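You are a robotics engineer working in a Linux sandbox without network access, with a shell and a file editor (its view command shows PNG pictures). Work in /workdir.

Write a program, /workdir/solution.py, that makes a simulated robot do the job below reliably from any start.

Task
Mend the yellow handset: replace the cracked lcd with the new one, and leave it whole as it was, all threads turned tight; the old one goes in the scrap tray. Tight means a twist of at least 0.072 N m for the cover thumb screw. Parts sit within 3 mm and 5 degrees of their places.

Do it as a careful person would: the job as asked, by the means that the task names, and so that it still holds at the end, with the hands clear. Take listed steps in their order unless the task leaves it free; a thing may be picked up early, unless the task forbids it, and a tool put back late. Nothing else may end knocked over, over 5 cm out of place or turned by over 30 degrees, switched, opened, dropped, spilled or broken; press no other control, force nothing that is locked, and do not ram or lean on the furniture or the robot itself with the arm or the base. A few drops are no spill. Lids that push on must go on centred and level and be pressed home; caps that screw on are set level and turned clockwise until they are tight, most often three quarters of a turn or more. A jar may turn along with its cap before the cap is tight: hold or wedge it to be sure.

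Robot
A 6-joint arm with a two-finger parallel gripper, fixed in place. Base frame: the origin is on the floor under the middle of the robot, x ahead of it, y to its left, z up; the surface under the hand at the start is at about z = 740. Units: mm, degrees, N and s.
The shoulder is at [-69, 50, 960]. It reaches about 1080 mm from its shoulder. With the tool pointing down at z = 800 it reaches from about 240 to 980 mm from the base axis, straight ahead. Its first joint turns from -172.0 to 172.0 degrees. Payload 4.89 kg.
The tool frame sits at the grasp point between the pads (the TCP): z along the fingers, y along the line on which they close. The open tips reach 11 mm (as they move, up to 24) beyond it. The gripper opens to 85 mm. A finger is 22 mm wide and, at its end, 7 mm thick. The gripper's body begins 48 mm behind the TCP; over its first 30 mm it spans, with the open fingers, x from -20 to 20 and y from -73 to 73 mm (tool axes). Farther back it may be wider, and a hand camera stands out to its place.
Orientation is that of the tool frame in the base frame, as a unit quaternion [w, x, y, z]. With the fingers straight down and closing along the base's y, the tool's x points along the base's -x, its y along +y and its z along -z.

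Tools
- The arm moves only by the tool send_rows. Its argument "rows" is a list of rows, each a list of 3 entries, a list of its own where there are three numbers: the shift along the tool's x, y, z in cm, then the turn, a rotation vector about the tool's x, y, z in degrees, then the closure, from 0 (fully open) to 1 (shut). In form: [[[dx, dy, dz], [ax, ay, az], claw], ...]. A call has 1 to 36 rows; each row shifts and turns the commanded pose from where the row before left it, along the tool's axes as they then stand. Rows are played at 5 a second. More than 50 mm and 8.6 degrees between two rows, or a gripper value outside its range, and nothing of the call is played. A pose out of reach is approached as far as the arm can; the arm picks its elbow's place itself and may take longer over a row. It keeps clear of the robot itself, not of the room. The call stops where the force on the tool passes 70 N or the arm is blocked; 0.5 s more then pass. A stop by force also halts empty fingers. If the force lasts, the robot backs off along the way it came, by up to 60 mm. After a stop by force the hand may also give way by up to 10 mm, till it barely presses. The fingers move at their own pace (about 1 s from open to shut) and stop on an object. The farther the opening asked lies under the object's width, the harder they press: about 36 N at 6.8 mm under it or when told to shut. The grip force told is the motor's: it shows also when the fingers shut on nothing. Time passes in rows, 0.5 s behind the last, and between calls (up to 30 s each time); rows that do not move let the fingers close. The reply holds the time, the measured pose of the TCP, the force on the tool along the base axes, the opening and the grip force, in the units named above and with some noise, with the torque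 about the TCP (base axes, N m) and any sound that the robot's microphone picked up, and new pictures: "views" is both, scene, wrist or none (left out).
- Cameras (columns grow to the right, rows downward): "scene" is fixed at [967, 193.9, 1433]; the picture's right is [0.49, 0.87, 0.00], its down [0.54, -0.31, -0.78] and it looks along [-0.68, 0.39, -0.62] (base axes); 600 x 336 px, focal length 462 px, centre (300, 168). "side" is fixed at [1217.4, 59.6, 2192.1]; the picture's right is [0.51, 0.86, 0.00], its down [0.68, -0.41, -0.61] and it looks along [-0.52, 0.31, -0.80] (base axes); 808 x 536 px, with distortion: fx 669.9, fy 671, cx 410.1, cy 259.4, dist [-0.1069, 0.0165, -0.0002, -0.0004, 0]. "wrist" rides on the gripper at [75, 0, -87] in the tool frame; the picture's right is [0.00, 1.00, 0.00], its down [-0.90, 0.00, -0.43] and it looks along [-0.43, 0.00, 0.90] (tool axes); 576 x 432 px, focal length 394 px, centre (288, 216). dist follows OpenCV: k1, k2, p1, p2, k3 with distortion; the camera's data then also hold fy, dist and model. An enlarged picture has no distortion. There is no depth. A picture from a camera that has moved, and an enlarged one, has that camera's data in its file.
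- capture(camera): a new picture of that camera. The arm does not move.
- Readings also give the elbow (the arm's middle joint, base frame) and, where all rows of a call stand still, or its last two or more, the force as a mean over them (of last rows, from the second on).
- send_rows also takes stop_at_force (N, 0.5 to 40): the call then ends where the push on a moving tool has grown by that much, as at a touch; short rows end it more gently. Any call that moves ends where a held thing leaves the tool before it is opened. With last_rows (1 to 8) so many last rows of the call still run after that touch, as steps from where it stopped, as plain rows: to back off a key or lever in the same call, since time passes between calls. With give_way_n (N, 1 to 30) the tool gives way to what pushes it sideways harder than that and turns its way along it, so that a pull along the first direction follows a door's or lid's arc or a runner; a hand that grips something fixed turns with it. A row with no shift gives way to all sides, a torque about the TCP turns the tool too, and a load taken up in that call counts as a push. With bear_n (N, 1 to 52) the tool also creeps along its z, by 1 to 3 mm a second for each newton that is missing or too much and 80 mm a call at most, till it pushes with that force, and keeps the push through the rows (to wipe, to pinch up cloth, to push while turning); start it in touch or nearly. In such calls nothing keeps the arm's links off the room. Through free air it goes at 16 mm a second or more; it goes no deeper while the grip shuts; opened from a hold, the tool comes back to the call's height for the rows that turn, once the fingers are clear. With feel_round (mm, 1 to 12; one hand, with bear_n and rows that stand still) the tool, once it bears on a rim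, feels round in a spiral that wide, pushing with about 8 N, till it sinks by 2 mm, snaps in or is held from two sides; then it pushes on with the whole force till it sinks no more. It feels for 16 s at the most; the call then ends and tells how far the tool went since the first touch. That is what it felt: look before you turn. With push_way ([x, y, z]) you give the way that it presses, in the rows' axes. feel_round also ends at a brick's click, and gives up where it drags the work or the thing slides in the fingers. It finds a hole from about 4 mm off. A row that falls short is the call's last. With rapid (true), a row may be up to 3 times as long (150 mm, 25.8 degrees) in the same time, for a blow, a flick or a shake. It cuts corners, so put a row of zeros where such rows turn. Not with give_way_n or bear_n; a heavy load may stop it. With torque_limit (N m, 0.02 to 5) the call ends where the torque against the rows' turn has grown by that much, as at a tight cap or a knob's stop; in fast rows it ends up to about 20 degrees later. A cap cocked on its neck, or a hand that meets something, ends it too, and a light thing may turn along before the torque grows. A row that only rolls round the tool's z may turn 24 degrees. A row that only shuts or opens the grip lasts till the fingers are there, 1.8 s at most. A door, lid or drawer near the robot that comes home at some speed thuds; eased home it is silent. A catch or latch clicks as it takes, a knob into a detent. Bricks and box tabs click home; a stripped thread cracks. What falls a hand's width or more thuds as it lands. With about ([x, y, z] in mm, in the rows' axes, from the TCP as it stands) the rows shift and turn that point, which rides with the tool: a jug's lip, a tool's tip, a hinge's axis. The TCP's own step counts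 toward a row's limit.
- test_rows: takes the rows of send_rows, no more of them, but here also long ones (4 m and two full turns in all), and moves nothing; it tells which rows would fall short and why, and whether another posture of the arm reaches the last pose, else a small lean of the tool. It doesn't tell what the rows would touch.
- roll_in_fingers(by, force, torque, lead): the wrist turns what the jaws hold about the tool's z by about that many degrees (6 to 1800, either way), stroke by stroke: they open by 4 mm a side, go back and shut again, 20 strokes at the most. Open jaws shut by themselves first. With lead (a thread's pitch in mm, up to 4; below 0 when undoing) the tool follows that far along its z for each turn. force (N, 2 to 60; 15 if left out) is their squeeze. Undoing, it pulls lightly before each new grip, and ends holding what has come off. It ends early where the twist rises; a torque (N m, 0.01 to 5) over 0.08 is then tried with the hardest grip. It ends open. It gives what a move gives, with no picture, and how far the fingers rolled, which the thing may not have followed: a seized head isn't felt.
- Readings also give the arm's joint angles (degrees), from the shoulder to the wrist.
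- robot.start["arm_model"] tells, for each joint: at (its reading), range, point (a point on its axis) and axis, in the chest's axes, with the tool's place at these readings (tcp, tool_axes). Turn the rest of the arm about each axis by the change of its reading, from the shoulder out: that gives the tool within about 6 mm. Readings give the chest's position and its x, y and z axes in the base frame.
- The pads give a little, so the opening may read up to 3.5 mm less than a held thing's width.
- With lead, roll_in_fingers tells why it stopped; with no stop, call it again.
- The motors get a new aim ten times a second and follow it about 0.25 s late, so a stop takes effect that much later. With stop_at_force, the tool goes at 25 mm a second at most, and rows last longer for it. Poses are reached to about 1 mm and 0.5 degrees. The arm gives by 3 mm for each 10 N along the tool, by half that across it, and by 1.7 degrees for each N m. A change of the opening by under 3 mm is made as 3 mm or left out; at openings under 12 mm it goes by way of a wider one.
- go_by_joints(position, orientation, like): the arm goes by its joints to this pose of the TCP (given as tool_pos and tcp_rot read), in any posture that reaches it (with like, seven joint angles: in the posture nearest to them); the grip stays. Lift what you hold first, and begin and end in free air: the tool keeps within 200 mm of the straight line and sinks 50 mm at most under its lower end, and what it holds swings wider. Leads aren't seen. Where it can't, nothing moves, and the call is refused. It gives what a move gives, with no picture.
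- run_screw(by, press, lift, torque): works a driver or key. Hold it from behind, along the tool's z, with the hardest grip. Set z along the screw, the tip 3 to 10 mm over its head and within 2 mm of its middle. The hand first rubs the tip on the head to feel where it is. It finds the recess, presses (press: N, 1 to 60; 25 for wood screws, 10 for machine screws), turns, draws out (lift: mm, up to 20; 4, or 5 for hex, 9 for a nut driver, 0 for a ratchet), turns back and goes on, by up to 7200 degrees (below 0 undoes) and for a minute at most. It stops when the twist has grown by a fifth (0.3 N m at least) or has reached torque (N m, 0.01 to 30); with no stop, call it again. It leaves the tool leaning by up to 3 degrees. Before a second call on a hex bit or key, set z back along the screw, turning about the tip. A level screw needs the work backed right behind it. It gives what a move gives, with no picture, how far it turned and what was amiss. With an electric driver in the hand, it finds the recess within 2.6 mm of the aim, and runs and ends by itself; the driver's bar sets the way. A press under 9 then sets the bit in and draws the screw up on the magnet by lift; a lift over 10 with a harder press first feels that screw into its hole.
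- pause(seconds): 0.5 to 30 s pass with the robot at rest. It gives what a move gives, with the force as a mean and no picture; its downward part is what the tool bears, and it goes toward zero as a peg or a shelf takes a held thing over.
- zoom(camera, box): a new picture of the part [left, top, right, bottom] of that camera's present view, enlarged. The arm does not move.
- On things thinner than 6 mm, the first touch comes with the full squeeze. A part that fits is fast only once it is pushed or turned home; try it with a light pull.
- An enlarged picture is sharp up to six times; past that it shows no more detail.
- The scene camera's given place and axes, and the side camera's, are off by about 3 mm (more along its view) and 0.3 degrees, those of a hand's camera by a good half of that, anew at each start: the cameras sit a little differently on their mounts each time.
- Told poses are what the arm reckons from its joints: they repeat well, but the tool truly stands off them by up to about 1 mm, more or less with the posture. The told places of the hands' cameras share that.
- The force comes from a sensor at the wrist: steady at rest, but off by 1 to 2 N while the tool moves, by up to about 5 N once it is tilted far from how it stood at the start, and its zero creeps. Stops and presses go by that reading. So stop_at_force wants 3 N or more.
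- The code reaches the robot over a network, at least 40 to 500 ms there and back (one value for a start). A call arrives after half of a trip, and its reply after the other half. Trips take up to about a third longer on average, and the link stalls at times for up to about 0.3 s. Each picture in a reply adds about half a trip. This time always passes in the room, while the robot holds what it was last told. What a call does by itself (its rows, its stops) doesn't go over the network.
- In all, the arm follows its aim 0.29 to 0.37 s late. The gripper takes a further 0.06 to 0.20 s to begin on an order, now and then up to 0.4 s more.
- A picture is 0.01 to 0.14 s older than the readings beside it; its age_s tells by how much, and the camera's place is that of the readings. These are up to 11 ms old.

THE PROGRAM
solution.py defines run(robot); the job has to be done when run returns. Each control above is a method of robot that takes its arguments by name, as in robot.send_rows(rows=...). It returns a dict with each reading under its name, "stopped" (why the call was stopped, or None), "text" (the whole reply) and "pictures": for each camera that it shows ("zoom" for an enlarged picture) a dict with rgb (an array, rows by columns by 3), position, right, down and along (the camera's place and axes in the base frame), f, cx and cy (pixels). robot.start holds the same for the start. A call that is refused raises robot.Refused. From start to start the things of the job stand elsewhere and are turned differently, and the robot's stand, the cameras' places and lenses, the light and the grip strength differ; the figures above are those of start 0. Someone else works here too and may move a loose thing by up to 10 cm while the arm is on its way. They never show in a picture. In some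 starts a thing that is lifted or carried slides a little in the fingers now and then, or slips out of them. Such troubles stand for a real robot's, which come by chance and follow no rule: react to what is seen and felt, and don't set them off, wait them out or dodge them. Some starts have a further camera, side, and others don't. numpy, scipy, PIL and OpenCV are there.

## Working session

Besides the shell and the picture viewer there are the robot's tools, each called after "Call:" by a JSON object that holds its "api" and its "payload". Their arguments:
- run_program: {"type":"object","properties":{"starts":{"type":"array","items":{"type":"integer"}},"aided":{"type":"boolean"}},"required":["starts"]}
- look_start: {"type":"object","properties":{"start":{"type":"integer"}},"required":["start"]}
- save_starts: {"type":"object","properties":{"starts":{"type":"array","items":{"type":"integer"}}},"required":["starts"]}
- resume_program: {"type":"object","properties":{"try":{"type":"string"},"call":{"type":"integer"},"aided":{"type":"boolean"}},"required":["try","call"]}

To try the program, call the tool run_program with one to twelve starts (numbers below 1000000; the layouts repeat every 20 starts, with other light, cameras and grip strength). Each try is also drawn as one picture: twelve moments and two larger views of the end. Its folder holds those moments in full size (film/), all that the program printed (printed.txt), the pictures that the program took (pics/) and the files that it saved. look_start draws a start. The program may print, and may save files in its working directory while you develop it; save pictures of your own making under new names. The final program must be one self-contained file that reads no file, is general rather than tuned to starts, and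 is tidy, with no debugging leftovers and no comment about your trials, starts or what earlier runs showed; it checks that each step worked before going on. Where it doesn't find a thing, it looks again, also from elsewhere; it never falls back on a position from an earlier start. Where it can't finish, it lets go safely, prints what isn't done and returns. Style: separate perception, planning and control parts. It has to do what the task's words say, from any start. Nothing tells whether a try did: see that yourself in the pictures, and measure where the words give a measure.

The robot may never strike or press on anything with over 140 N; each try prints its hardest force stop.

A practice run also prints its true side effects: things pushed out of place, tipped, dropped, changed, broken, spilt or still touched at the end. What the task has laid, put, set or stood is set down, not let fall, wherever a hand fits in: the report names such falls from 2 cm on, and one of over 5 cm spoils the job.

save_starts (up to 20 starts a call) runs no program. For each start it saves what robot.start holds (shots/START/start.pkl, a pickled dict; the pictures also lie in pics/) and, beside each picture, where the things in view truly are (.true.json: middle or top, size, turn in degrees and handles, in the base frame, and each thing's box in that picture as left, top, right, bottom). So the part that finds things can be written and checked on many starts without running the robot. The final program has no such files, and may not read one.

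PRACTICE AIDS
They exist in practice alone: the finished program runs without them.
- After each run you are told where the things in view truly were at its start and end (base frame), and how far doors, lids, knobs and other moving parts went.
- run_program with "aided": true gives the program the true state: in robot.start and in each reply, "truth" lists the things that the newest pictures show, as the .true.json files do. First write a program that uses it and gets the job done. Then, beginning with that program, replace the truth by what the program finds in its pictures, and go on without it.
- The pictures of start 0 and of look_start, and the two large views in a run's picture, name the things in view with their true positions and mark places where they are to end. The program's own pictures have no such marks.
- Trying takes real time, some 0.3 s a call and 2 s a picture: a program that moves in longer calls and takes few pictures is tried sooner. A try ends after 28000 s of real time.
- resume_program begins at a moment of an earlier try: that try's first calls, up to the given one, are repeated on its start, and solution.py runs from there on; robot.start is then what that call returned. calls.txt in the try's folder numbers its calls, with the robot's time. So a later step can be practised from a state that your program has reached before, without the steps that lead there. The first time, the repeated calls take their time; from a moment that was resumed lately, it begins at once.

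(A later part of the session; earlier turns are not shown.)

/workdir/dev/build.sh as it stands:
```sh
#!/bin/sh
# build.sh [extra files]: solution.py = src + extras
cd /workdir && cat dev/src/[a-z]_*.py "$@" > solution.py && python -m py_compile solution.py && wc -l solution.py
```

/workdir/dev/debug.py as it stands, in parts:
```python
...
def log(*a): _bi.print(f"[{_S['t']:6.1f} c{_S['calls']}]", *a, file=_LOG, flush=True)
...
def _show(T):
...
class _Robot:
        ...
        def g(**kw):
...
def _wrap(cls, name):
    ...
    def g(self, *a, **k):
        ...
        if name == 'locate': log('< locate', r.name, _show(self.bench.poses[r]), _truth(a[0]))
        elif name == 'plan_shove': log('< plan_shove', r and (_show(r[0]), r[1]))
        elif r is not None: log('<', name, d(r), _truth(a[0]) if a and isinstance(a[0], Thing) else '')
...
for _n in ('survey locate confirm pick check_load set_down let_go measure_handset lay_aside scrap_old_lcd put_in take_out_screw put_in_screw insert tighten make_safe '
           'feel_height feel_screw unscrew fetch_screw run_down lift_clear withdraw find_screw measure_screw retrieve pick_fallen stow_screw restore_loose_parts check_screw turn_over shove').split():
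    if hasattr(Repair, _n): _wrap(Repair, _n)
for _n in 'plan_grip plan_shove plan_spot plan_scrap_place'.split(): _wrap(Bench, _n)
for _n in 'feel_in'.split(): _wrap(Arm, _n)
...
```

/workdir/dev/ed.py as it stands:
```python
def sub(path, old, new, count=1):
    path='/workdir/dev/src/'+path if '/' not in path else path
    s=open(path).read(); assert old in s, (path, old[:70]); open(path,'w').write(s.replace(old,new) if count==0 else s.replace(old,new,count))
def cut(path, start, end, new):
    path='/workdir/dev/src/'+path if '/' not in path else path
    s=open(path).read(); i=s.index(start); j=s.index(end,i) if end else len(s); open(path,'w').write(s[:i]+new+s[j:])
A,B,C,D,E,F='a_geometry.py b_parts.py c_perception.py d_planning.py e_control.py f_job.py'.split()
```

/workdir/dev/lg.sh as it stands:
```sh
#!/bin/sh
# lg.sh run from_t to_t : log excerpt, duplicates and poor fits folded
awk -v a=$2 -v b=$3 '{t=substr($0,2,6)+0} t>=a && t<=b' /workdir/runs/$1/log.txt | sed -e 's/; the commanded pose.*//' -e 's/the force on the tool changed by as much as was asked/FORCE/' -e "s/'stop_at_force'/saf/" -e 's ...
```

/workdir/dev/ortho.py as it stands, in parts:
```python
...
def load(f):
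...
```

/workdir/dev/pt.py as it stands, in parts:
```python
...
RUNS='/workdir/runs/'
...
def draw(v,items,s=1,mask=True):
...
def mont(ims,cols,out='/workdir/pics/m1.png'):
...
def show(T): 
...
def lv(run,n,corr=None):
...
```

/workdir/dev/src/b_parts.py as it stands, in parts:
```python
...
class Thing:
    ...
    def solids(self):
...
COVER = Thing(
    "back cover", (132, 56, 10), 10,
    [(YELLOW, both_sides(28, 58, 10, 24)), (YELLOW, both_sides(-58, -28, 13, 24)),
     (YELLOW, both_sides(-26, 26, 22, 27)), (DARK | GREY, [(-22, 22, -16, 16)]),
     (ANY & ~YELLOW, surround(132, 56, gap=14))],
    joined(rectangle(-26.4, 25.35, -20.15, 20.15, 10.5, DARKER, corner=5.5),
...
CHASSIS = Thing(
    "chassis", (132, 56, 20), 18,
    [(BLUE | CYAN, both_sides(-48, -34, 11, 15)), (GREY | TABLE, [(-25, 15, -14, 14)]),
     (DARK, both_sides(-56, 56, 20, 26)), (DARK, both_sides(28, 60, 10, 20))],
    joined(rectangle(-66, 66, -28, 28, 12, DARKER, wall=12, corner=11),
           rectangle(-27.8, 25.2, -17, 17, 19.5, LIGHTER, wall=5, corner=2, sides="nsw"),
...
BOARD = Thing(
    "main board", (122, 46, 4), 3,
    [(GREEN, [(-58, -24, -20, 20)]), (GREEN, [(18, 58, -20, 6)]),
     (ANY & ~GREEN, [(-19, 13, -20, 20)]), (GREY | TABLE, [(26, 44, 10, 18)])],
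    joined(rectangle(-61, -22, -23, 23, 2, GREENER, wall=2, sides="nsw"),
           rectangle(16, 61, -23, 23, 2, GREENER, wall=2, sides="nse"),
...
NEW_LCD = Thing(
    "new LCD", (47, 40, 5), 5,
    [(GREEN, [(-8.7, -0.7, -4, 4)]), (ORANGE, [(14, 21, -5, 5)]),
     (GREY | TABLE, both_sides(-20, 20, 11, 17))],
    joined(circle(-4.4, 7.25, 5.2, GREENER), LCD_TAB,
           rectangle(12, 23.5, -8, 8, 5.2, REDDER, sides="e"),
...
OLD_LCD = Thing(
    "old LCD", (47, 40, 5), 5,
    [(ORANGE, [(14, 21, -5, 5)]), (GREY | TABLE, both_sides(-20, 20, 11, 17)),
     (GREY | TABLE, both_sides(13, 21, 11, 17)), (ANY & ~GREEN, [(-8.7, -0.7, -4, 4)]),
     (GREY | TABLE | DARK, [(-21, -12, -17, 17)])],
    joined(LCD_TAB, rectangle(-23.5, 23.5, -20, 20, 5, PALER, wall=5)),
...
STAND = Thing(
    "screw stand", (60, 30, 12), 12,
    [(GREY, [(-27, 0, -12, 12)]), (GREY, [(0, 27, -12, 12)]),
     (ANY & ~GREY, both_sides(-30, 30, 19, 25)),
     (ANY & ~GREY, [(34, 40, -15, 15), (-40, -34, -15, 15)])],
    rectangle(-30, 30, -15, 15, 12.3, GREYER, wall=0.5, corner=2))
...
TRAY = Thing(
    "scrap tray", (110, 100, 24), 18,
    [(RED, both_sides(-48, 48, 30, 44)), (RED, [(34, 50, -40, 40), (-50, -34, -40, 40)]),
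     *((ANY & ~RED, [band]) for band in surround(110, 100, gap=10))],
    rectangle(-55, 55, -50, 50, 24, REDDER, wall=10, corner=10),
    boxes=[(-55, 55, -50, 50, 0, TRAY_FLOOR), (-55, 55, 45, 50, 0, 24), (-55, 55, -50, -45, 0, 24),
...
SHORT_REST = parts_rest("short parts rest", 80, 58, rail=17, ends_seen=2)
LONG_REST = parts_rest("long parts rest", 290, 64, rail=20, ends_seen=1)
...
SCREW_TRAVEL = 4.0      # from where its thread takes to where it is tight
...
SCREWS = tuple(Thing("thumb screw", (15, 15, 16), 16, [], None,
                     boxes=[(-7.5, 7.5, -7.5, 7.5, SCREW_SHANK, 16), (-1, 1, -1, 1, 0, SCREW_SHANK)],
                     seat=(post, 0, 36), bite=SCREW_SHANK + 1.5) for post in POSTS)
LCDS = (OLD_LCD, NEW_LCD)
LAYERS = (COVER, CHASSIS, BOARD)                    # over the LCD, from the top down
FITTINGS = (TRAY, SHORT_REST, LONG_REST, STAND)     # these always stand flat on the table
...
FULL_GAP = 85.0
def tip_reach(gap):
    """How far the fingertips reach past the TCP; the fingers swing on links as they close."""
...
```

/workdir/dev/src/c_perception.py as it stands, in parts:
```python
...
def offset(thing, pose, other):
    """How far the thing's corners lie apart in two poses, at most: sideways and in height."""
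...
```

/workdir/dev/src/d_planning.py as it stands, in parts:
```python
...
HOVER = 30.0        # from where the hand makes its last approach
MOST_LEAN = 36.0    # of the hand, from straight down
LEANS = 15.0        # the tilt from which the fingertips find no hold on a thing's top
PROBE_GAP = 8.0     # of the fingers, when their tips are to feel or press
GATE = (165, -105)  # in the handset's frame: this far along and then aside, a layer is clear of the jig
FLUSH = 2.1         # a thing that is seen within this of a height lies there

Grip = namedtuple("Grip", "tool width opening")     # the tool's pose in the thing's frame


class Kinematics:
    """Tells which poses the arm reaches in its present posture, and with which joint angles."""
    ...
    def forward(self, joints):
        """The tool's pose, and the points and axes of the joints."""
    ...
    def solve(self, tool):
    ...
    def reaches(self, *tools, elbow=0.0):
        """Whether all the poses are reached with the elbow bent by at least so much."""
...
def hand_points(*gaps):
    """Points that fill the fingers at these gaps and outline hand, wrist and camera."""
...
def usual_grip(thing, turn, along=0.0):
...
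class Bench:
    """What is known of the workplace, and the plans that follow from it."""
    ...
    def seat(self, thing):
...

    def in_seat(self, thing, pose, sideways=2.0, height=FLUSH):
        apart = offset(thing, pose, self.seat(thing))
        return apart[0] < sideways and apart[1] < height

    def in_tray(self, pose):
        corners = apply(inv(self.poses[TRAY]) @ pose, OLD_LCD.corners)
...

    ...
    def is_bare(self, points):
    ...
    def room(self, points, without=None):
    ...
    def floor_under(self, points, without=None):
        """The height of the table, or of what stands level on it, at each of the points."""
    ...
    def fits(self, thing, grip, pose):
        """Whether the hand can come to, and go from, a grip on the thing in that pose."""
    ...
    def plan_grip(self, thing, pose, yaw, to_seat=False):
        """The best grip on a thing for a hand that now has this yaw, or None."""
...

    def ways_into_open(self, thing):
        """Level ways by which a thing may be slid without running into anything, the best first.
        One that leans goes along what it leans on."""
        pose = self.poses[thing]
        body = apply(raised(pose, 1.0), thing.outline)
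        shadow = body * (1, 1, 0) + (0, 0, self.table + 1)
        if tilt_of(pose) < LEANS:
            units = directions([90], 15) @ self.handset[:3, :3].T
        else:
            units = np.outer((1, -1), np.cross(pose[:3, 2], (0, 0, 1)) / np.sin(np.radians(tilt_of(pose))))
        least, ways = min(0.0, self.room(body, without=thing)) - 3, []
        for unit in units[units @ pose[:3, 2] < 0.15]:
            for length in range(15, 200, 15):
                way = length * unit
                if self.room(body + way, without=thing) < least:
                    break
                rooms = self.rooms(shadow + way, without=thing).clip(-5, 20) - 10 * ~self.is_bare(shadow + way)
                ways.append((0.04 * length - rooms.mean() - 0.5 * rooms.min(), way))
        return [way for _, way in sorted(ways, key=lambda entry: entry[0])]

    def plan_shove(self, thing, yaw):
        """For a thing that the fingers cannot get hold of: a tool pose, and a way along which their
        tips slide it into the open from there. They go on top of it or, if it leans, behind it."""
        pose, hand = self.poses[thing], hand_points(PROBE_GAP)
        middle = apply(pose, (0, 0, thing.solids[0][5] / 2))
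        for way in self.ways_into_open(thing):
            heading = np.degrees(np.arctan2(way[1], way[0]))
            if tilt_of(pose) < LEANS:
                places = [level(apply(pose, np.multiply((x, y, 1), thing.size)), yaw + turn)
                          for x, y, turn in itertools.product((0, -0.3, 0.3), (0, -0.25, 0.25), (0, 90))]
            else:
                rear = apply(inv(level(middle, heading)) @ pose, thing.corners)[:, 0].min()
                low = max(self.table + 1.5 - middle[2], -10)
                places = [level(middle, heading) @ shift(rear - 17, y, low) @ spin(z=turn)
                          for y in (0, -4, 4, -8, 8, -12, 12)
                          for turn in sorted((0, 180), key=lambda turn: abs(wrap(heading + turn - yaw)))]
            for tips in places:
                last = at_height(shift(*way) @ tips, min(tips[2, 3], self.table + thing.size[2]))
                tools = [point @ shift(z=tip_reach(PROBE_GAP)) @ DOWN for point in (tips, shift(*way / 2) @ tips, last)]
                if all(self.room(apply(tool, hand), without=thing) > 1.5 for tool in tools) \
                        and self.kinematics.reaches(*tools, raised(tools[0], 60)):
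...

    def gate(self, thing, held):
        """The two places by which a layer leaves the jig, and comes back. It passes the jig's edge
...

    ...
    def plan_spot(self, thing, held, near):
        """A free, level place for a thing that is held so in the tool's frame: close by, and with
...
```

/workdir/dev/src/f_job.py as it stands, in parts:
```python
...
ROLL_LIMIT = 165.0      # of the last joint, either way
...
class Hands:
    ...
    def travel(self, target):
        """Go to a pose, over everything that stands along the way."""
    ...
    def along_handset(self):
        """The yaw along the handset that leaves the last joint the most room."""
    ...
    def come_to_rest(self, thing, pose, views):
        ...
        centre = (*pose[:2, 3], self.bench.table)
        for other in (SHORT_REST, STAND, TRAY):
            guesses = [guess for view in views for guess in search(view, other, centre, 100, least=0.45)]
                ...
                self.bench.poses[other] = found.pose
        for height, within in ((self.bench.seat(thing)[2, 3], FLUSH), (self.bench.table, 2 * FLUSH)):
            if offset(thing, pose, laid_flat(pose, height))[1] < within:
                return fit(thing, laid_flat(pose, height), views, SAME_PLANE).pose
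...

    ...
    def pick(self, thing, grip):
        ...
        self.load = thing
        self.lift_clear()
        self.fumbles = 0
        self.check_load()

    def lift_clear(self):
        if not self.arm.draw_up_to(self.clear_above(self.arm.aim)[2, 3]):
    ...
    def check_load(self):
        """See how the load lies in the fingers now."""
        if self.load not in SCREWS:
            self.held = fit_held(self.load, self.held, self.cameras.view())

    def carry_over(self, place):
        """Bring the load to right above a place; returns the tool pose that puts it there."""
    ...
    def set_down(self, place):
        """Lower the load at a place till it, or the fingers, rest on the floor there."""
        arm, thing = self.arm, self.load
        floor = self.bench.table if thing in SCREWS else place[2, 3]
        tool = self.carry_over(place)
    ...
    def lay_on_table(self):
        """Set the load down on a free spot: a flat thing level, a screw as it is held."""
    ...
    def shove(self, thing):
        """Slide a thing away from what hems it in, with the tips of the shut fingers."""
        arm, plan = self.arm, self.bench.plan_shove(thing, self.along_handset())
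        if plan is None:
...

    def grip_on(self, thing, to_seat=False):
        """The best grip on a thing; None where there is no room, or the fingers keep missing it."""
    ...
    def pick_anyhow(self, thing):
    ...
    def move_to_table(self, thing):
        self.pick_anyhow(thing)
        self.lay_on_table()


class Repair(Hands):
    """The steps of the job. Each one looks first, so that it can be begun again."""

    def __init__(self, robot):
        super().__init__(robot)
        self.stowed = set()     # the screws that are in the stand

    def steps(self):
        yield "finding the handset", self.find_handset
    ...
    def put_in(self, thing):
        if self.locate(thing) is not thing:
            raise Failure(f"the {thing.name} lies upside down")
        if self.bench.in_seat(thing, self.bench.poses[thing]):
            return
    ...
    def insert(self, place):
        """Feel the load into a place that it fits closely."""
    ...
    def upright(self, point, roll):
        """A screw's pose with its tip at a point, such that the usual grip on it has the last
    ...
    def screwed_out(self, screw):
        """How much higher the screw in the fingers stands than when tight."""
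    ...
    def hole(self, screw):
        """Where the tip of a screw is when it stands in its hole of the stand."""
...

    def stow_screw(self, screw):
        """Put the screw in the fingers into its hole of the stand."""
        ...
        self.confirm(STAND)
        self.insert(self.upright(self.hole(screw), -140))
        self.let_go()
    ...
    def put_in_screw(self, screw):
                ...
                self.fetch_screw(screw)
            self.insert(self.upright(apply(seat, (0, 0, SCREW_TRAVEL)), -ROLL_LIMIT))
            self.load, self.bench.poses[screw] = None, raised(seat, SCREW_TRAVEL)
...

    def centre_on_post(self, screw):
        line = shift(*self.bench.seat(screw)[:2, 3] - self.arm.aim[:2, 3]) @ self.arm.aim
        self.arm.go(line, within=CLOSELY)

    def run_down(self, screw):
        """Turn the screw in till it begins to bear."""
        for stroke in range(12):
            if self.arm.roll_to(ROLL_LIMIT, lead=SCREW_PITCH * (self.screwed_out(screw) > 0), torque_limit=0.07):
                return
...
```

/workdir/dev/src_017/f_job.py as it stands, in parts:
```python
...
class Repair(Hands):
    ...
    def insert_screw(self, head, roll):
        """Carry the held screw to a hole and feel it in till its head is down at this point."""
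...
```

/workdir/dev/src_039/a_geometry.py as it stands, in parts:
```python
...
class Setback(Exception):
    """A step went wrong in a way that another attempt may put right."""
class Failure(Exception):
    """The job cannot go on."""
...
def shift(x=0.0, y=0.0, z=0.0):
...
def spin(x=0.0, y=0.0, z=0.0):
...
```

```bash
cd /workdir && grep -E "feel_in (True|False)|stopped in row" runs/040_start106/log.txt | awk '{t=substr($0,2,6)+0} t>190 && t<2420' | grep -oE "^\[ *[0-9.]+|p=\[[^]]*\]|feel_in .*" | paste -sd' ' | sed -e 's/  */ /g' | cut -c1-1500; echo; grep -E "confirm \[" runs/040_start106/log.txt | head -12 | cut -c1-120; grep -n "feel_height [0-9]\|feel_screw" runs/040_start106/log.txt | head -8 | cut -c1-100; sh dev/lg.sh 040_start106 100 140 0.3 | cut -c1-140; cat > /tmp/v.py <<'E'
exec(open('/workdir/dev/pt.py').read())
ims=[]
for n in (15,16,17,18):
    v=lv('040_start106',n); ims.append(draw(v,[],mask=False))
mont(ims,2)
E
python /tmp/v.py
```

```text
[ 194.4 p=[472.4 669. 781.3] [ 200.1 p=[473. 668.6 781.3] [ 204.7 p=[473.3 669.4 781.2] [ 209.0 p=[473.4 669.5 781.2] [ 213.7 p=[472.7 668.7 781.2] [ 218.3 p=[473. 668.7 781.2] [ 222.6 p=[473.5 668.2 781.1] [ 227.3 p=[473.3 669.8 781. ] [ 231.9 p=[471.9 669.7 781.2] [ 236.3 p=[471.3 668.7 781.2] [ 241.0 p=[472.1 667.7 781.2] [ 245.7 p=[473. 667.1 781.1] [ 250.2 p=[474.6 668. 781.1] [ 254.8 p=[474.3 669.3 781.1] [ 256.0 feel_in False [ 266.9 p=[473.1 668.5 781.2] [ 271.7 p=[472.8 668.8 781.3] [ 276.3 p=[473.4 669.5 781.2] [ 283.6 p=[472.5 670.2 781.3] [ 288.4 p=[472.1 669.2 781.5] [ 292.7 p=[472.8 668.8 781.4] [ 297.1 p=[474. 669. 781.] [ 301.5 p=[473.5 670.3 781.1] [ 306.2 p=[472. 670. 781.2] [ 311.0 p=[471.4 669.1 781.1] [ 318.9 p=[472.6 668. 781.2] [ 323.4 p=[473.3 667.7 781.2] [ 328.1 p=[474. 668.8 781.4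] [ 332.8 p=[474.3 669.6 781.2] [ 334.0 feel_in False [ 344.6 p=[472.9 669.3 781.2] [ 349.4 p=[472.8 669.3 781.1] [ 354.0 p=[474.2 669.8 781.3] [ 358.4 p=[473.1 670. 781.1] [ 363.1 p=[472.5 669.2 781.1] [ 367.9 p=[473.2 668.7 781.1] [ 372.7 p=[473. 668.7 781.1] [ 377.4 p=[473. 670.3 781.1] [ 382.0 p=[471.9 670.5 781.2] [ 386.3 p=[472. 669.1 781.3] [ 390.8 p=[472.4 667.6 781.4] [ 395.5 p=[473.6 668.1 781.2] [ 400.2 p=[473.9 668.8 781.2] [ 405.1 p=[474.3 669.5 781.2] [ 406.3 feel_in False [ 435.4 p=[474.7 669.3 787.3] [ 441.3 p=[474.9 669.5 781.2] [ 446.9 p=[475.2 668.8 781.1] [ 451.3 p=[474.4 669.3 781.3] [ 456.1 p=[473.8 668.6 781.3] [ 462.2 p=[474.6 668.1 781.1] [ 466.6 p=

[ 186.8 c72] < confirm [490.01 668.96 739.32] y0.06 t-0.0,0.0 truth [490.0, 670.0, 746.0] y0.0 t0
[ 429.2 c217] < confirm [491.85 669.39 739.31] y0.54 t-0.0,0.0 truth [492.0, 670.0, 746.0] y1.0 t0
[ 677.7 c367] < confirm [493.44 669.6  739.31] y0.88 t0.0,0.0 truth [494.0, 670.0, 746.0] y1.0 t0
[ 922.0 c514] < confirm [495.56 670.01 739.3 ] y1.90 t0.0,0.0 truth [496.0, 671.0, 746.0] y2.0 t0
[1167.6 c660] < confirm [497.89 670.43 739.29] y2.29 t0.0,0.0 truth [498.0, 671.0, 746.0] y2.0 t0
[1411.6 c805] < confirm [500.12 670.57 739.29] y3.08 t0.0,0.0 truth [500.0, 671.0, 746.0] y3.0 t0
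[1660.8 c954] < confirm [501.73 670.84 739.28] y4.02 t0.0,0.0 truth [502.0, 672.0, 746.0] y4.0 t0
[1903.5 c1099] < confirm [503.46 670.97 739.27] y5.00 t0.0,0.0 truth [504.0, 672.0, 746.0] y5.0 t0
[2149.9 c1250] < confirm [505.64 671.24 739.27] y5.78 t0.0,0.0 truth [506.0, 672.0, 746.0] y6.0 t0
[2441.6 c1397] < confirm [508.17 671.94 739.26] y6.32 t0.0,0.0 truth [508.0, 672.0, 746.0] y6.0 t0
[2469.6 c1408] < confirm [490.49 554.03 772.34] y0.13 t-0.0,-0.0 truth [490.0, 555.0, 778.0] y0.0 t0
[2522.6 c1426] < confirm [394.1  447.13 739.36] y0.58 t0.0,-0.0 truth [394.0, 448.0, 745.0] y0.0 t0
21:[  23.4 c10] > feel_height 785.7366594086922
25:[  31.4 c13] < feel_height 782.3195685472003 
87:[  76.1 c31] > feel_screw thumb screw 165.0
89:[  81.0 c32] > feel_height 791.3203941562174
93:[  88.2 c35] < feel_height 791.2195685472003 
94:[  88.2 c35] < feel_screw -0.10082560901707893 
1680:[2318.3 c1351] > feel_screw thumb screw 165.0
1682:[2323.2 c1352] > feel_height 791.3203941562174
[ 100.1 c40] p=[433.3 553.7 808.9] e=[-0.8 0.1 -0. ] 0.1 r15 {'rapid': True} j6=-165.0 F=[1.2, -0.5, 0.2] Tz=-0.02 gap=14.8 ff=26.2 
[ 101.7 c41] p=[433.3 553.6 808.9] e=[-0.8 -0. -0. ] 0.1 r1 j6=-165.0 F=[0.1, -0.1, -0.1] Tz=0.0 gap=26.0 ff=0.1 
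[ 105.6 c42] p=[433.4 553.5 808.9] e=[-0.7 -0.1 -0. ] -0.3 r15 {'rapid': True} j6=165.4 F=[0.0, 0.2, -0.1] Tz=0.0 gap=26.0 ff=0.0 
[ 107.3 c43] p=[433.7 553.3 808.9] e=[-0.4 -0.3 -0. ] -0.1 r1 j6=165.2 F=[1.0, -0.4, -0.5] Tz=0.0 gap=14.8 ff=34.7 
[ 111.3 c44] p=[433.4 553.8 809.8] e=[-0.7 0.1 0.3] 0.0 r15 {'rapid': True} j6=-165.1 F=[0.6, -0.4, -0.4] Tz=-0.01 gap=14.8 ff=35.4 
[ 112.9 c45] p=[433.4 553.8 809.7] e=[-0.7 0.1 0.2] -0.1 r1 j6=-165.0 F=[0.4, -0.1, -0.5] Tz=-0.01 gap=25.7 ff=0.1 
[ 116.8 c46] p=[433.4 553.6 809.7] e=[-0.7 -0.1 0.2] -0.0 r15 {'rapid': True} j6=164.9 F=[0.1, 0.2, -0.2] Tz=0.0 gap=25.7 ff=0.0 
[ 118.4 c47] p=[433.7 553.4 809.8] e=[-0.4 -0.3 0.3] 0.1 r1 j6=164.7 F=[1.5, -0.5, -0.2] Tz=0.0 gap=14.8 ff=35.3 
[ 122.3 c48] p=[433.2 553.7 810.3] e=[-0.9 0. 0.2] -0.1 r15 {'rapid': True} j6=-164.7 F=[0.7, 0.2, 0.0] Tz=-0.01 gap=14.8 ff=34.7 
[ 123.7 c49] p=[433.3 553.7 810.3] e=[-0.8 0. 0.2] -0.0 r1 j6=-164.8 F=[0.4, 0.4, -0.5] Tz=0.01 gap=25.7 ff=0.1 
[ 127.7 c50] p=[433.3 553.6 810. ] e=[-0.8 -0.1 -0.1] -0.1 r15 {'rapid': True} j6=165.0 F=[0.6, 0.8, -0.4] Tz=0.0 gap=25.7 ff=0.1 
[ 129.4 c51] p=[433.7 553.4 810. ] e=[-0.4 -0.3 -0.1] 0.1 r1 j6=164.8 F=[2.0, -0.4, -0.7] Tz=0.01 gap=14.8 ff=34.6 
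[ 133.4 c52] p=[433.3 553.8 810.6] e=[-0.8 0.1 -0.1] 0.1 r15 {'rapid': True} j6=-164.9 F=[0.6, -0.3, 0.1] Tz=-0.02 gap=14.8 ff=34.2 
[ 134.8 c53] p=[433.3 553.8 810.6] e=[-0.8 0.1 -0.1] 0.1 r1 j6=-164.9 F=[0.1, 0.1, -0.2] Tz=-0.01 gap=25.7 ff=0.1 
[ 138.8 c54] p=[433.2 553.6 810.5] e=[-0.9 -0.1 -0.2] 0.1 r15 {'rapid': True} j6=165.0 F=[0.1, 0.7, 0.2] Tz=0.01 gap=25.7 ff=0.0 
```

View /workdir/pics/m1.png

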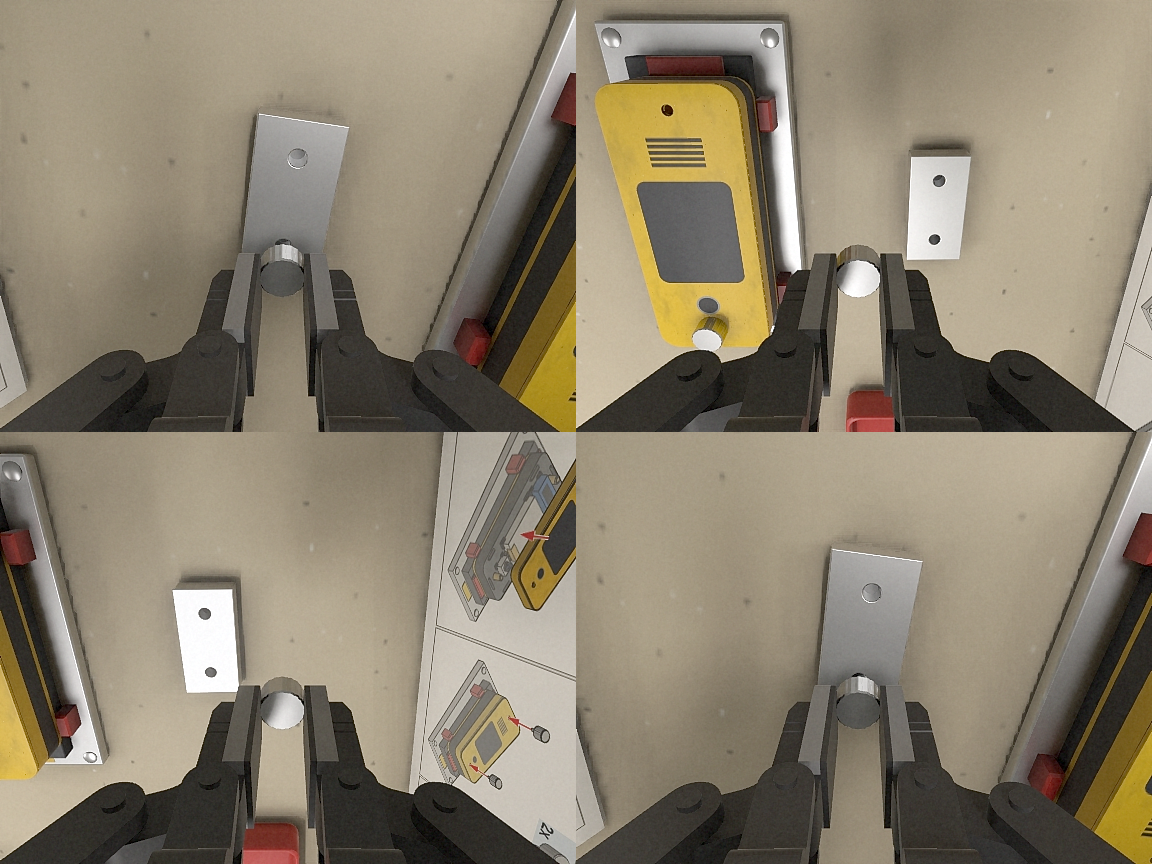

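```bash
cd /workdir && cat >> dev/pt.py <<'E'
ALL=(COVER, CHASSIS, BOARD, NEW_LCD, OLD_LCD, STAND, TRAY, SHORT_REST, LONG_REST, *SCREWS, NEW_LCD.reverse, OLD_LCD.reverse)
def bench_at(run,call):
    d=pickle.load(open(f'{RUNS}{run}/state_c{call}.pkl','rb')); b=d['bench']
    kin=Kinematics.__new__(Kinematics); vars(kin).update(d['kin']); B=Bench(kin,b['handset']); B.bare=b['bare']; B.poses={ALL[k[1]]:p for k,p in b['poses'].items()}; return B
E
cat > /tmp/v.py <<'E'
exec(open('/workdir/dev/pt.py').read())
B=bench_at('040_start102',254); H=B.handset
print(show(inv(H)@B.poses[BOARD]))
print(B.ways_into_open(BOARD)[:5], B.room(apply(raised(B.poses[BOARD],1),BOARD.outline),without=BOARD))
import re
L=open(RUNS+'040_start102/log.txt').read().split('INJECT main')[1]
ns=[int(x) for x in re.findall(r'view v(\d+)',L)]
mont([draw(lv('040_start102',n),[(BOARD,B.poses[BOARD])],mask=False) for n in ns[2:4]],2)
E
python /tmp/v.py
```

```text
[-97.08 -43.54  10.13] yaw -15.99 tilt 26.8,0.4
[] -0.49894573508674966
```

View /workdir/pics/m1.png

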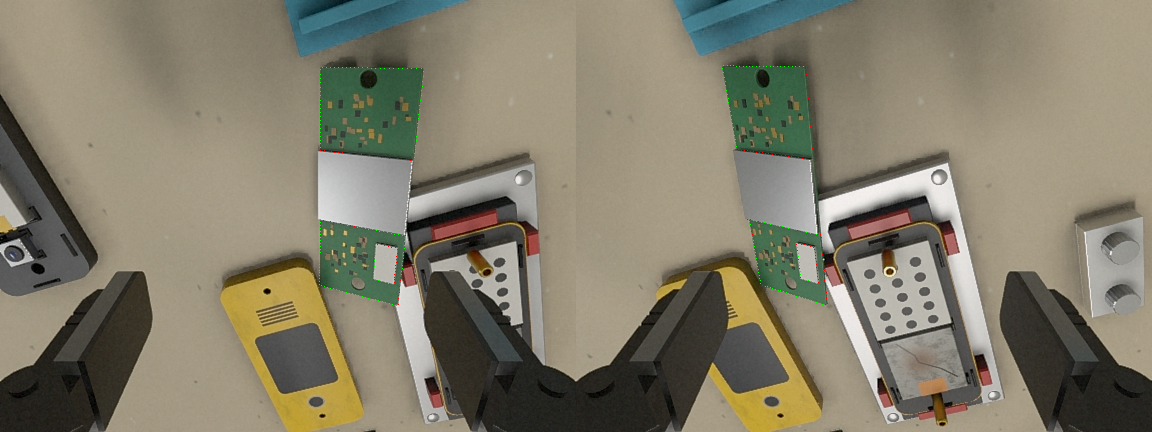

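```bash
cd /workdir && cat > /tmp/e4.py <<'E'
exec(open('/workdir/dev/ed.py').read())
cut(D,"    def ways_into_open","    def gate",'''    def ways_into_open(self, thing):
        """For each direction, the best level way by which to slide a thing, with its cost."""
        pose = self.poses[thing]
        body = apply(raised(pose, 1.0), thing.outline)
        shadow = body * (1, 1, 0) + (0, 0, self.table + 1)
        least = min(0.0, self.room(body, without=thing)) - 3
        for heading in yaw_of(pose) + np.arange(0, 360, 15):
            ways = []
            for length in range(15, 200, 15):
                way = place_of(spin(z=heading) @ shift(length))
                rooms = self.rooms(shadow + way, without=thing).clip(-5, 20) - 10 * ~self.is_bare(shadow + way)
                blocked = self.room(body + way, without=thing) < least
                ways.append((0.04 * length + 4 * blocked - rooms.mean() - 0.5 * rooms.min(), heading, way))
                if blocked:
                    break
            yield min(ways, key=lambda choice: choice[0])

    def shoving_places(self, thing, heading):
        """Places for the fingertips to slide a thing from, each with a cost: on its top, if that
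        gives them a hold, or behind it."""
        pose = self.poses[thing]
        frame = level((*pose[:2, 3], self.table), heading)
        if tilt_of(pose) < 15 and frame[:3, 0] @ pose[:3, 2] < 0.15:
            for x, y in itertools.product((0, -0.3, 0.3), (0, -0.25, 0.25)):
                yield 5 * (abs(x) + abs(y)), level(apply(pose, np.multiply((x, y, 1), thing.size)), heading), True
        x0, x1, y0, y1, _, wall = thing.solids[0]
        top = apply(inv(frame) @ pose, lattice(np.linspace(x0, x1, 45), np.linspace(y0, y1, 20), [wall]))
        for y, height in itertools.product(range(-48, 49, 6), (1.5, 7.5, 15, 25)):
            ahead = top[np.abs(top[:, 1] - y) < 13]
            if np.any(ahead[np.abs(ahead[:, 1] - y) < 5, 2] > height + 3):
                yield 1 + 0.1 * (abs(y) + height), frame @ shift(ahead[:, 0].min() - 15, y, height), False

    def plan_shove(self, thing, yaw):
        """For a thing that the fingers cannot get hold of: how their tips slide it into the open."""
        hand, shoves = hand_points(PROBE_GAP), []
        for cost, heading, way in self.ways_into_open(thing):
            for (extra, tips, on_top), turn in itertools.product(self.shoving_places(thing, heading), (0, 180)):
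                tool = tips @ shift(z=tip_reach(PROBE_GAP)) @ spin(z=turn) @ DOWN
                shoves.append((cost + extra + 0.005 * abs(wrap(heading + turn - yaw)), Shove(tool, way, on_top)))
        for _, shove in sorted(shoves, key=lambda choice: choice[0]):
            tools = [shift(*share * shove.way) @ shove.tool for share in np.linspace(0, 1, 7)]
            if all(self.room(apply(tool, hand), without=thing) > 1.5 for tool in tools) \\
                    and self.kinematics.reaches(tools[0], tools[-1], raised(tools[0], 60)):
                return shove
        return None

    def plan_turnover(self, lcd):
        """A slanting grip on an LCD that lies on the table, and a place where it stands on its
        edge, tipped so far that it falls on its other side."""
        pose = self.poses[lcd]
        if offset(lcd, pose, laid_flat(pose, self.table))[1] > 0.5:
            return None
        spot = place_of(self.plan_spot(lcd, inv(usual_grip(lcd, 0).tool), pose))
        for pitch, turn, roll in itertools.product((40, 50, 60), (0, 180, 90, 270), (0, 180)):
            across = lcd.size[0 if turn % 180 else 1]
            tips = spin(z=turn) @ shift(z=0.3) @ spin(y=pitch) @ shift(x=-11)
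            grip = Grip(tips @ shift(z=tip_reach(across)) @ spin(z=roll) @ DOWN, across, across + 11)
            tipped = spin(y=-TOPPLES) @ spin(z=-turn)
            point = spot - (0, 0, apply(tipped, lcd.corners)[:, 2].min())
            for swing in sorted(range(-180, 180, 20), key=abs) if self.fits(lcd, grip, pose) else ():
                place = level(point, yaw_of(pose) + turn + swing) @ tipped
                if self.fits(lcd, grip, place):
                    return grip, place
        return None

''')
sub(D,"LEANS = 15.0        # the tilt from which the fingertips find no hold on a thing's top\n","TOPPLES = 106.0     # an LCD that is tipped so far falls on its other side\n")
sub(D,"""# the tool's pose in the thing's frame
""","""# the tool's pose in the thing's frame
Shove = namedtuple("Shove", "tool way on_top")      # from this pose, by this level way
""")
cut(F,"        arm, plan = self.arm, self.bench.plan_shove","    def grip_on",'''        arm, shove = self.arm, self.bench.plan_shove(thing, self.along_handset())
        if shove is None:
            raise Failure(f"there is no room for the fingers at the {thing.name}")
        arm.claw = 1 - PROBE_GAP / FULL_GAP
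        self.travel(raised(shove.tool, HOVER))
        if arm.lower_to(shove.tool[2, 3] - 10 * shove.on_top, force=3.5, creep=25):
            arm.press(5, shove.way)
        else:
            arm.feel(shove.way, force=10)
        self.bench.poses[thing] = shift(*(arm.tool - shove.tool)[:2, 3]) @ self.bench.poses[thing]
        arm.rise(HOVER)

''')
sub(F,"""        self.pick_anyhow(thing)
        self.lay_on_table()
""","""        self.pick_anyhow(thing)
        self.lay_on_table()

    def turn_over(self, lcd):
        plan = self.bench.plan_turnover(lcd) if self.fumbles < 3 else None
        if plan is None:
            self.fumbles = 0
            return self.move_to_table(lcd)
        grip, place = plan
        self.pick(lcd, grip)
        self.set_down(place)
""")
sub(F,"""            raise Failure(f"the {thing.name} lies upside down")
""","""            self.turn_over(thing.reverse)
            raise Setback(f"the {thing.name} lay upside down")
""")
sub(F,"floor = self.bench.table if thing in SCREWS else place[2, 3]","floor = self.bench.floor_under([place_of(place)], without=thing)[0]")
sub(F,"        if self.load not in SCREWS:\n            self.held = fit_held","        if self.load in LAYERS + LCDS:\n            self.held = fit_held")
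sub(F,"""        for height, within in ((self.bench.seat(thing)[2, 3], FLUSH), (self.bench.table, 2 * FLUSH)):
""","""        floors = [(self.bench.seat(thing)[2, 3], FLUSH)] if thing.seat else []
        for height, within in floors + [(self.bench.table, 2 * FLUSH)]:
""")
sub(F,"for other in (SHORT_REST, STAND, TRAY):","for other in FITTINGS:")
cut(D,"    def in_seat","    def in_tray",'''    def in_seat(self, thing, pose, sideways=2.0, height=FLUSH):
        return thing.seat is not None and all(np.less(offset(thing, pose, self.seat(thing)), (sideways, height)))

''')
# screws: gauge the tip
sub(F,"""            self.lift_clear()
        raise Setback(f"the {self.load.name} does not go into its place")
""","""            self.lift_clear()
        name = self.load.name
        self.lay_on_table()
        raise Setback(f"the {name} does not go into its place")
""")
sub(F,"""    def stow_screw(self, screw):""",'''    def insert_screw(self, point, roll, holed):
        """Bring the screw's tip to a point in a hole. As it may have slid in the fingers, the tip
        first touches the top of the holed thing, beside the hole."""
        arm, frame = self.arm, self.bench.poses[holed]
        top = frame[2, 3] + holed.size[2]
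        tool = self.carry_over(at_height(self.upright(point + 9 * frame[:3, 1], roll), top))
        if not arm.lower_to(tool[2, 3] - 5, force=3.5, creep=14):
            raise Setback(f"the screw did not meet the {holed.name}")
        slide = (arm.tool @ self.held)[2, 3] - top
        if slide > 1.0:
            self.held = shift(z=slide) @ self.held
        self.insert(self.upright(point, roll))

    def stow_screw(self, screw):''')
sub(F,"self.insert(self.upright(self.hole(screw), -140))","self.insert_screw(self.hole(screw), -140, STAND)")
sub(F,"self.insert(self.upright(apply(seat, (0, 0, SCREW_TRAVEL)), -ROLL_LIMIT))","self.insert_screw(apply(seat, (0, 0, SCREW_TRAVEL)), -ROLL_LIMIT, COVER)")
cut(F,"    def centre_on_post","    def run_down",'''    def centre_on_post(self, screw):
        """Bring the open fingers to the usual grip on the screw that they have just let go of."""
        grip = usual_grip(screw, 0).tool
        point = place_of(raised(self.bench.seat(screw), self.screwed_out(screw)) @ grip)
        self.arm.go(shift(*point - place_of(self.arm.aim)) @ self.arm.aim, within=CLOSELY)
        self.held = inv(grip)

''')
sub('/workdir/dev/debug.py',"turn_over shove'","turn_over shove insert_screw'")
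sub('/workdir/dev/debug.py',"plan_grip plan_shove","plan_grip plan_shove plan_turnover")
sub('/workdir/dev/debug.py',"r and (_show(r[0]), r[1]))","r and (_show(r[0]), r[1], r[2]))\n        elif name == 'plan_turnover': log('< plan_turnover', r and (_show(r[0].tool), tilt_of(r[1] @ r[0].tool), _show(r[1] @ r[0].tool)))")
E
python /tmp/e4.py && sh dev/build.sh && cat > /tmp/v.py <<'E'
exec(open('/workdir/dev/pt.py').read())
import re
def last_state(run): return max(int(re.findall(r'c(\d+)\.pkl',f)[0]) for f in glob.glob(RUNS+run+'/state_c*.pkl'))
for run,th in (('040_start102',BOARD),('039_start101',COVER),('039_start103',COVER),('039_start104',COVER),('039_start111',COVER),('039_start107',BOARD),('039_start108',COVER)):
    B=bench_at(run,last_state(run)); H=B.handset; t=time.time(); s=B.plan_shove(th,yaw_of(H)); t1=time.time(); g=B.plan_grip(th,B.poses[th],yaw_of(H))
    print(run,show(inv(H)@B.poses[th]),'|',s and (place_of(inv(H)@s.tool)-(0,0,tip_reach(8)),s.way@H[:3,:3],s.on_top),f'{t1-t:.1f}s', g and show(g.tool@DOWN), f'{time.time()-t1:.1f}s')
for s in range(100,112):
    run=f'039_start{s}'; B=bench_at(run,last_state(run)); L=NEW_LCD.reverse
    for th in LAYERS: B.poses.pop(th,None)
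    for th in LAYERS: B.poses[th]=B.plan_spot(th,inv(usual_grip(th,0).tool),B.handset)
    B.poses.pop(NEW_LCD,None); B.poses[L]=B.plan_spot(L,inv(usual_grip(L,0).tool),B.handset@shift(60,-60)); t=time.time(); p=B.plan_turnover(L)
    if p:
        t0,t1=B.poses[L]@p[0].tool,p[1]@p[0].tool; j0,j1=B.kinematics.solve(t0),B.kinematics.solve(t1)
        print(s,place_of(inv(B.handset)@B.poses[L]),f'{tilt_of(t0):.0f} {tilt_of(t1):.0f}',j0.round(),j1.round(),(B.kinematics.forward(j1)[1][3:,2]-740).round(),f'{time.time()-t:.1f}s')
    else: print(s,None,place_of(inv(B.handset)@B.poses[L]))
print(B.kinematics.points, B.kinematics.axes, B.kinematics.low,B.kinematics.high)
E
python /tmp/v.py
```

```text
2084 solution.py
040_start102 [-97.08 -43.61   9.87] yaw -15.87 tilt 27.5,0.3 | (array([-107.85,   -0.86,    1.5 ]), array([  3.66, -14.55,   0.  ]), False) 0.2s None 8.7s
039_start101 [  1.22 -73.28   0.04] yaw 3.74 tilt -0.0,-0.0 | (array([  1.22, -73.28,  10.04]), array([-19.78, -22.55,   0.  ]), True) 0.5s None 11.3s
039_start103 [-42.48 -42.42  18.13] yaw -9.92 tilt 37.6,0.3 | (array([ 41.67, -56.38,   7.5 ]), array([-169.06,  -61.79,    0.  ]), False) 1.8s None 9.4s
039_start104 [ 20.76 -39.16  18.87] yaw 4.33 tilt 41.1,-0.1 | (array([104.68, -25.44,   7.5 ]), array([-74.32, -50.76,   0.  ]), False) 1.2s None 11.0s
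039_start111 [-20.78 -49.31  18.23] yaw 0.05 tilt 38.0,-0.1 | (array([-102.99,  -29.63,    7.5 ]), array([ 64.98, -37.45,   0.  ]), False) 1.4s None 9.3s
039_start107 [  98.04 -187.7     5.64] yaw -7.34 tilt 13.6,0.4 | (array([  97.95, -188.63,    9.53]), array([14.88, -1.92,  0.  ]), True) 0.5s [ 0.    0.   23.37] yaw -0.00 tilt 0.0,-0.0 8.4s
039_start108 [ 25.2  -82.99  33.  ] yaw -0.14 tilt 0.0,-0.0 | (array([ 25.2 , -82.99,  43.  ]), array([12.97, -7.53,  0.  ]), True) 0.8s [ 0.    0.   22.02] yaw -0.00 tilt 0.0,-0.0 13.2s
100 [204.   8.   0.] 40 66 [ 45.  53.   0.  90. 174. 117.  37.] [20. 70.  0. 46. 67. 38. 35.] [367. 196. 196.  80.] 0.3s
101 [ 132. -116.    0.] 40 66 [  24.   58.    0.   58.   78.   75. -162.] [  44.   62.    0.  108.  228.  129. -159.] [422.  36.  36.  81.] 0.2s
102 [148. -16.   0.] 40 66 [  29.   71.    0.   32.   67.   72. -157.] [  50.   65.    0.   92.  213.  134. -154.] [400.  39.  39.  80.] 0.2s
103 [ 104. -120.    0.] 40 66 [ 58.  37.   0. 124. 171.  51. -73.] [ 91.  64.   0.  57.  63. 129. -21.] [406. 206. 206.  80.] 0.2s
104 [   8. -100.    0.] 40 66 [  29.   36.    0.  103.  102.   72. -157.] [  65.   59.    0.  129.  231.  146. -139.] [441.  52.  52.  80.] 0.2s
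105 [ 132. -108.    0.] 40 66 [  21.   55.    0.   64.   81.   77. -164.] [  46.   60.    0.  106.  208.  146. -138.] [433.  54.  54.  81.] 0.2s
106 [ 128. -100.    0.] 40 66 [  23.   66.    0.   42.   70.   75. -162.] [  46.   63.    0.   93.  198.  147. -137.] [412.  54.  54.  81.] 0.2s
107 [ 252. -112.    0.] 40 66 [  30.   54.    0.   67.   85.   71. -156.] [  55.   61.    0.  108.  221.  138. -150.] [426.  42.  42.  80.] 0.2s
108 [  60. -100.    0.] 40 66 [  27.   40.    0.   95.   98.   73. -159.] [  58.   60.    0.  126.  236.  141. -147.] [436.  45.  45.  81.] 0.2s
109 [ 132. -116.    0.] 40 66 [  4.  32.   0. 131. 167.  50. -85.] [  44.   60.    0.  125.  238.  138. -151.] [432.  42.  42.  81.] 0.2s
110 [ 132. -128.    0.] 40 66 [  24.   52.    0.   71.   85.   75. -161.] [  47.   61.    0.  114.  232.  132. -156.] [428.  37.  37.  80.] 0.2s
111 [ 176. -172.    0.] 40 66 [  14.   64.    0.   47.   71.   81. -169.] [  27.   62.    0.  111.  236.  115. -168.] [421.  32.  33.  81.] 0.2s
[[  60.1     0.08  960.  ]
 [ -75.39   26.43  960.  ]
 [ -75.39   26.43  960.  ]
 [  70.34   89.37 1375.4 ]
 [ 143.49  465.64 1293.4 ]
 [  18.9   489.89 1293.4 ]
 [  38.04  588.18 1193.5 ]] [[ 0.    0.    1.  ]
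 [-0.98  0.19  0.  ]
 [ 0.    0.    0.  ]
 [-0.98  0.19  0.  ]
 [ 0.98 -0.19  0.  ]
 [-0.19 -0.98 -0.  ]
 [ 0.    0.   -1.  ]] [-167.   -7.   -1.   10.  -63. -167. -170.] [167. 109.   1. 156. 270. 167. 170.]
```

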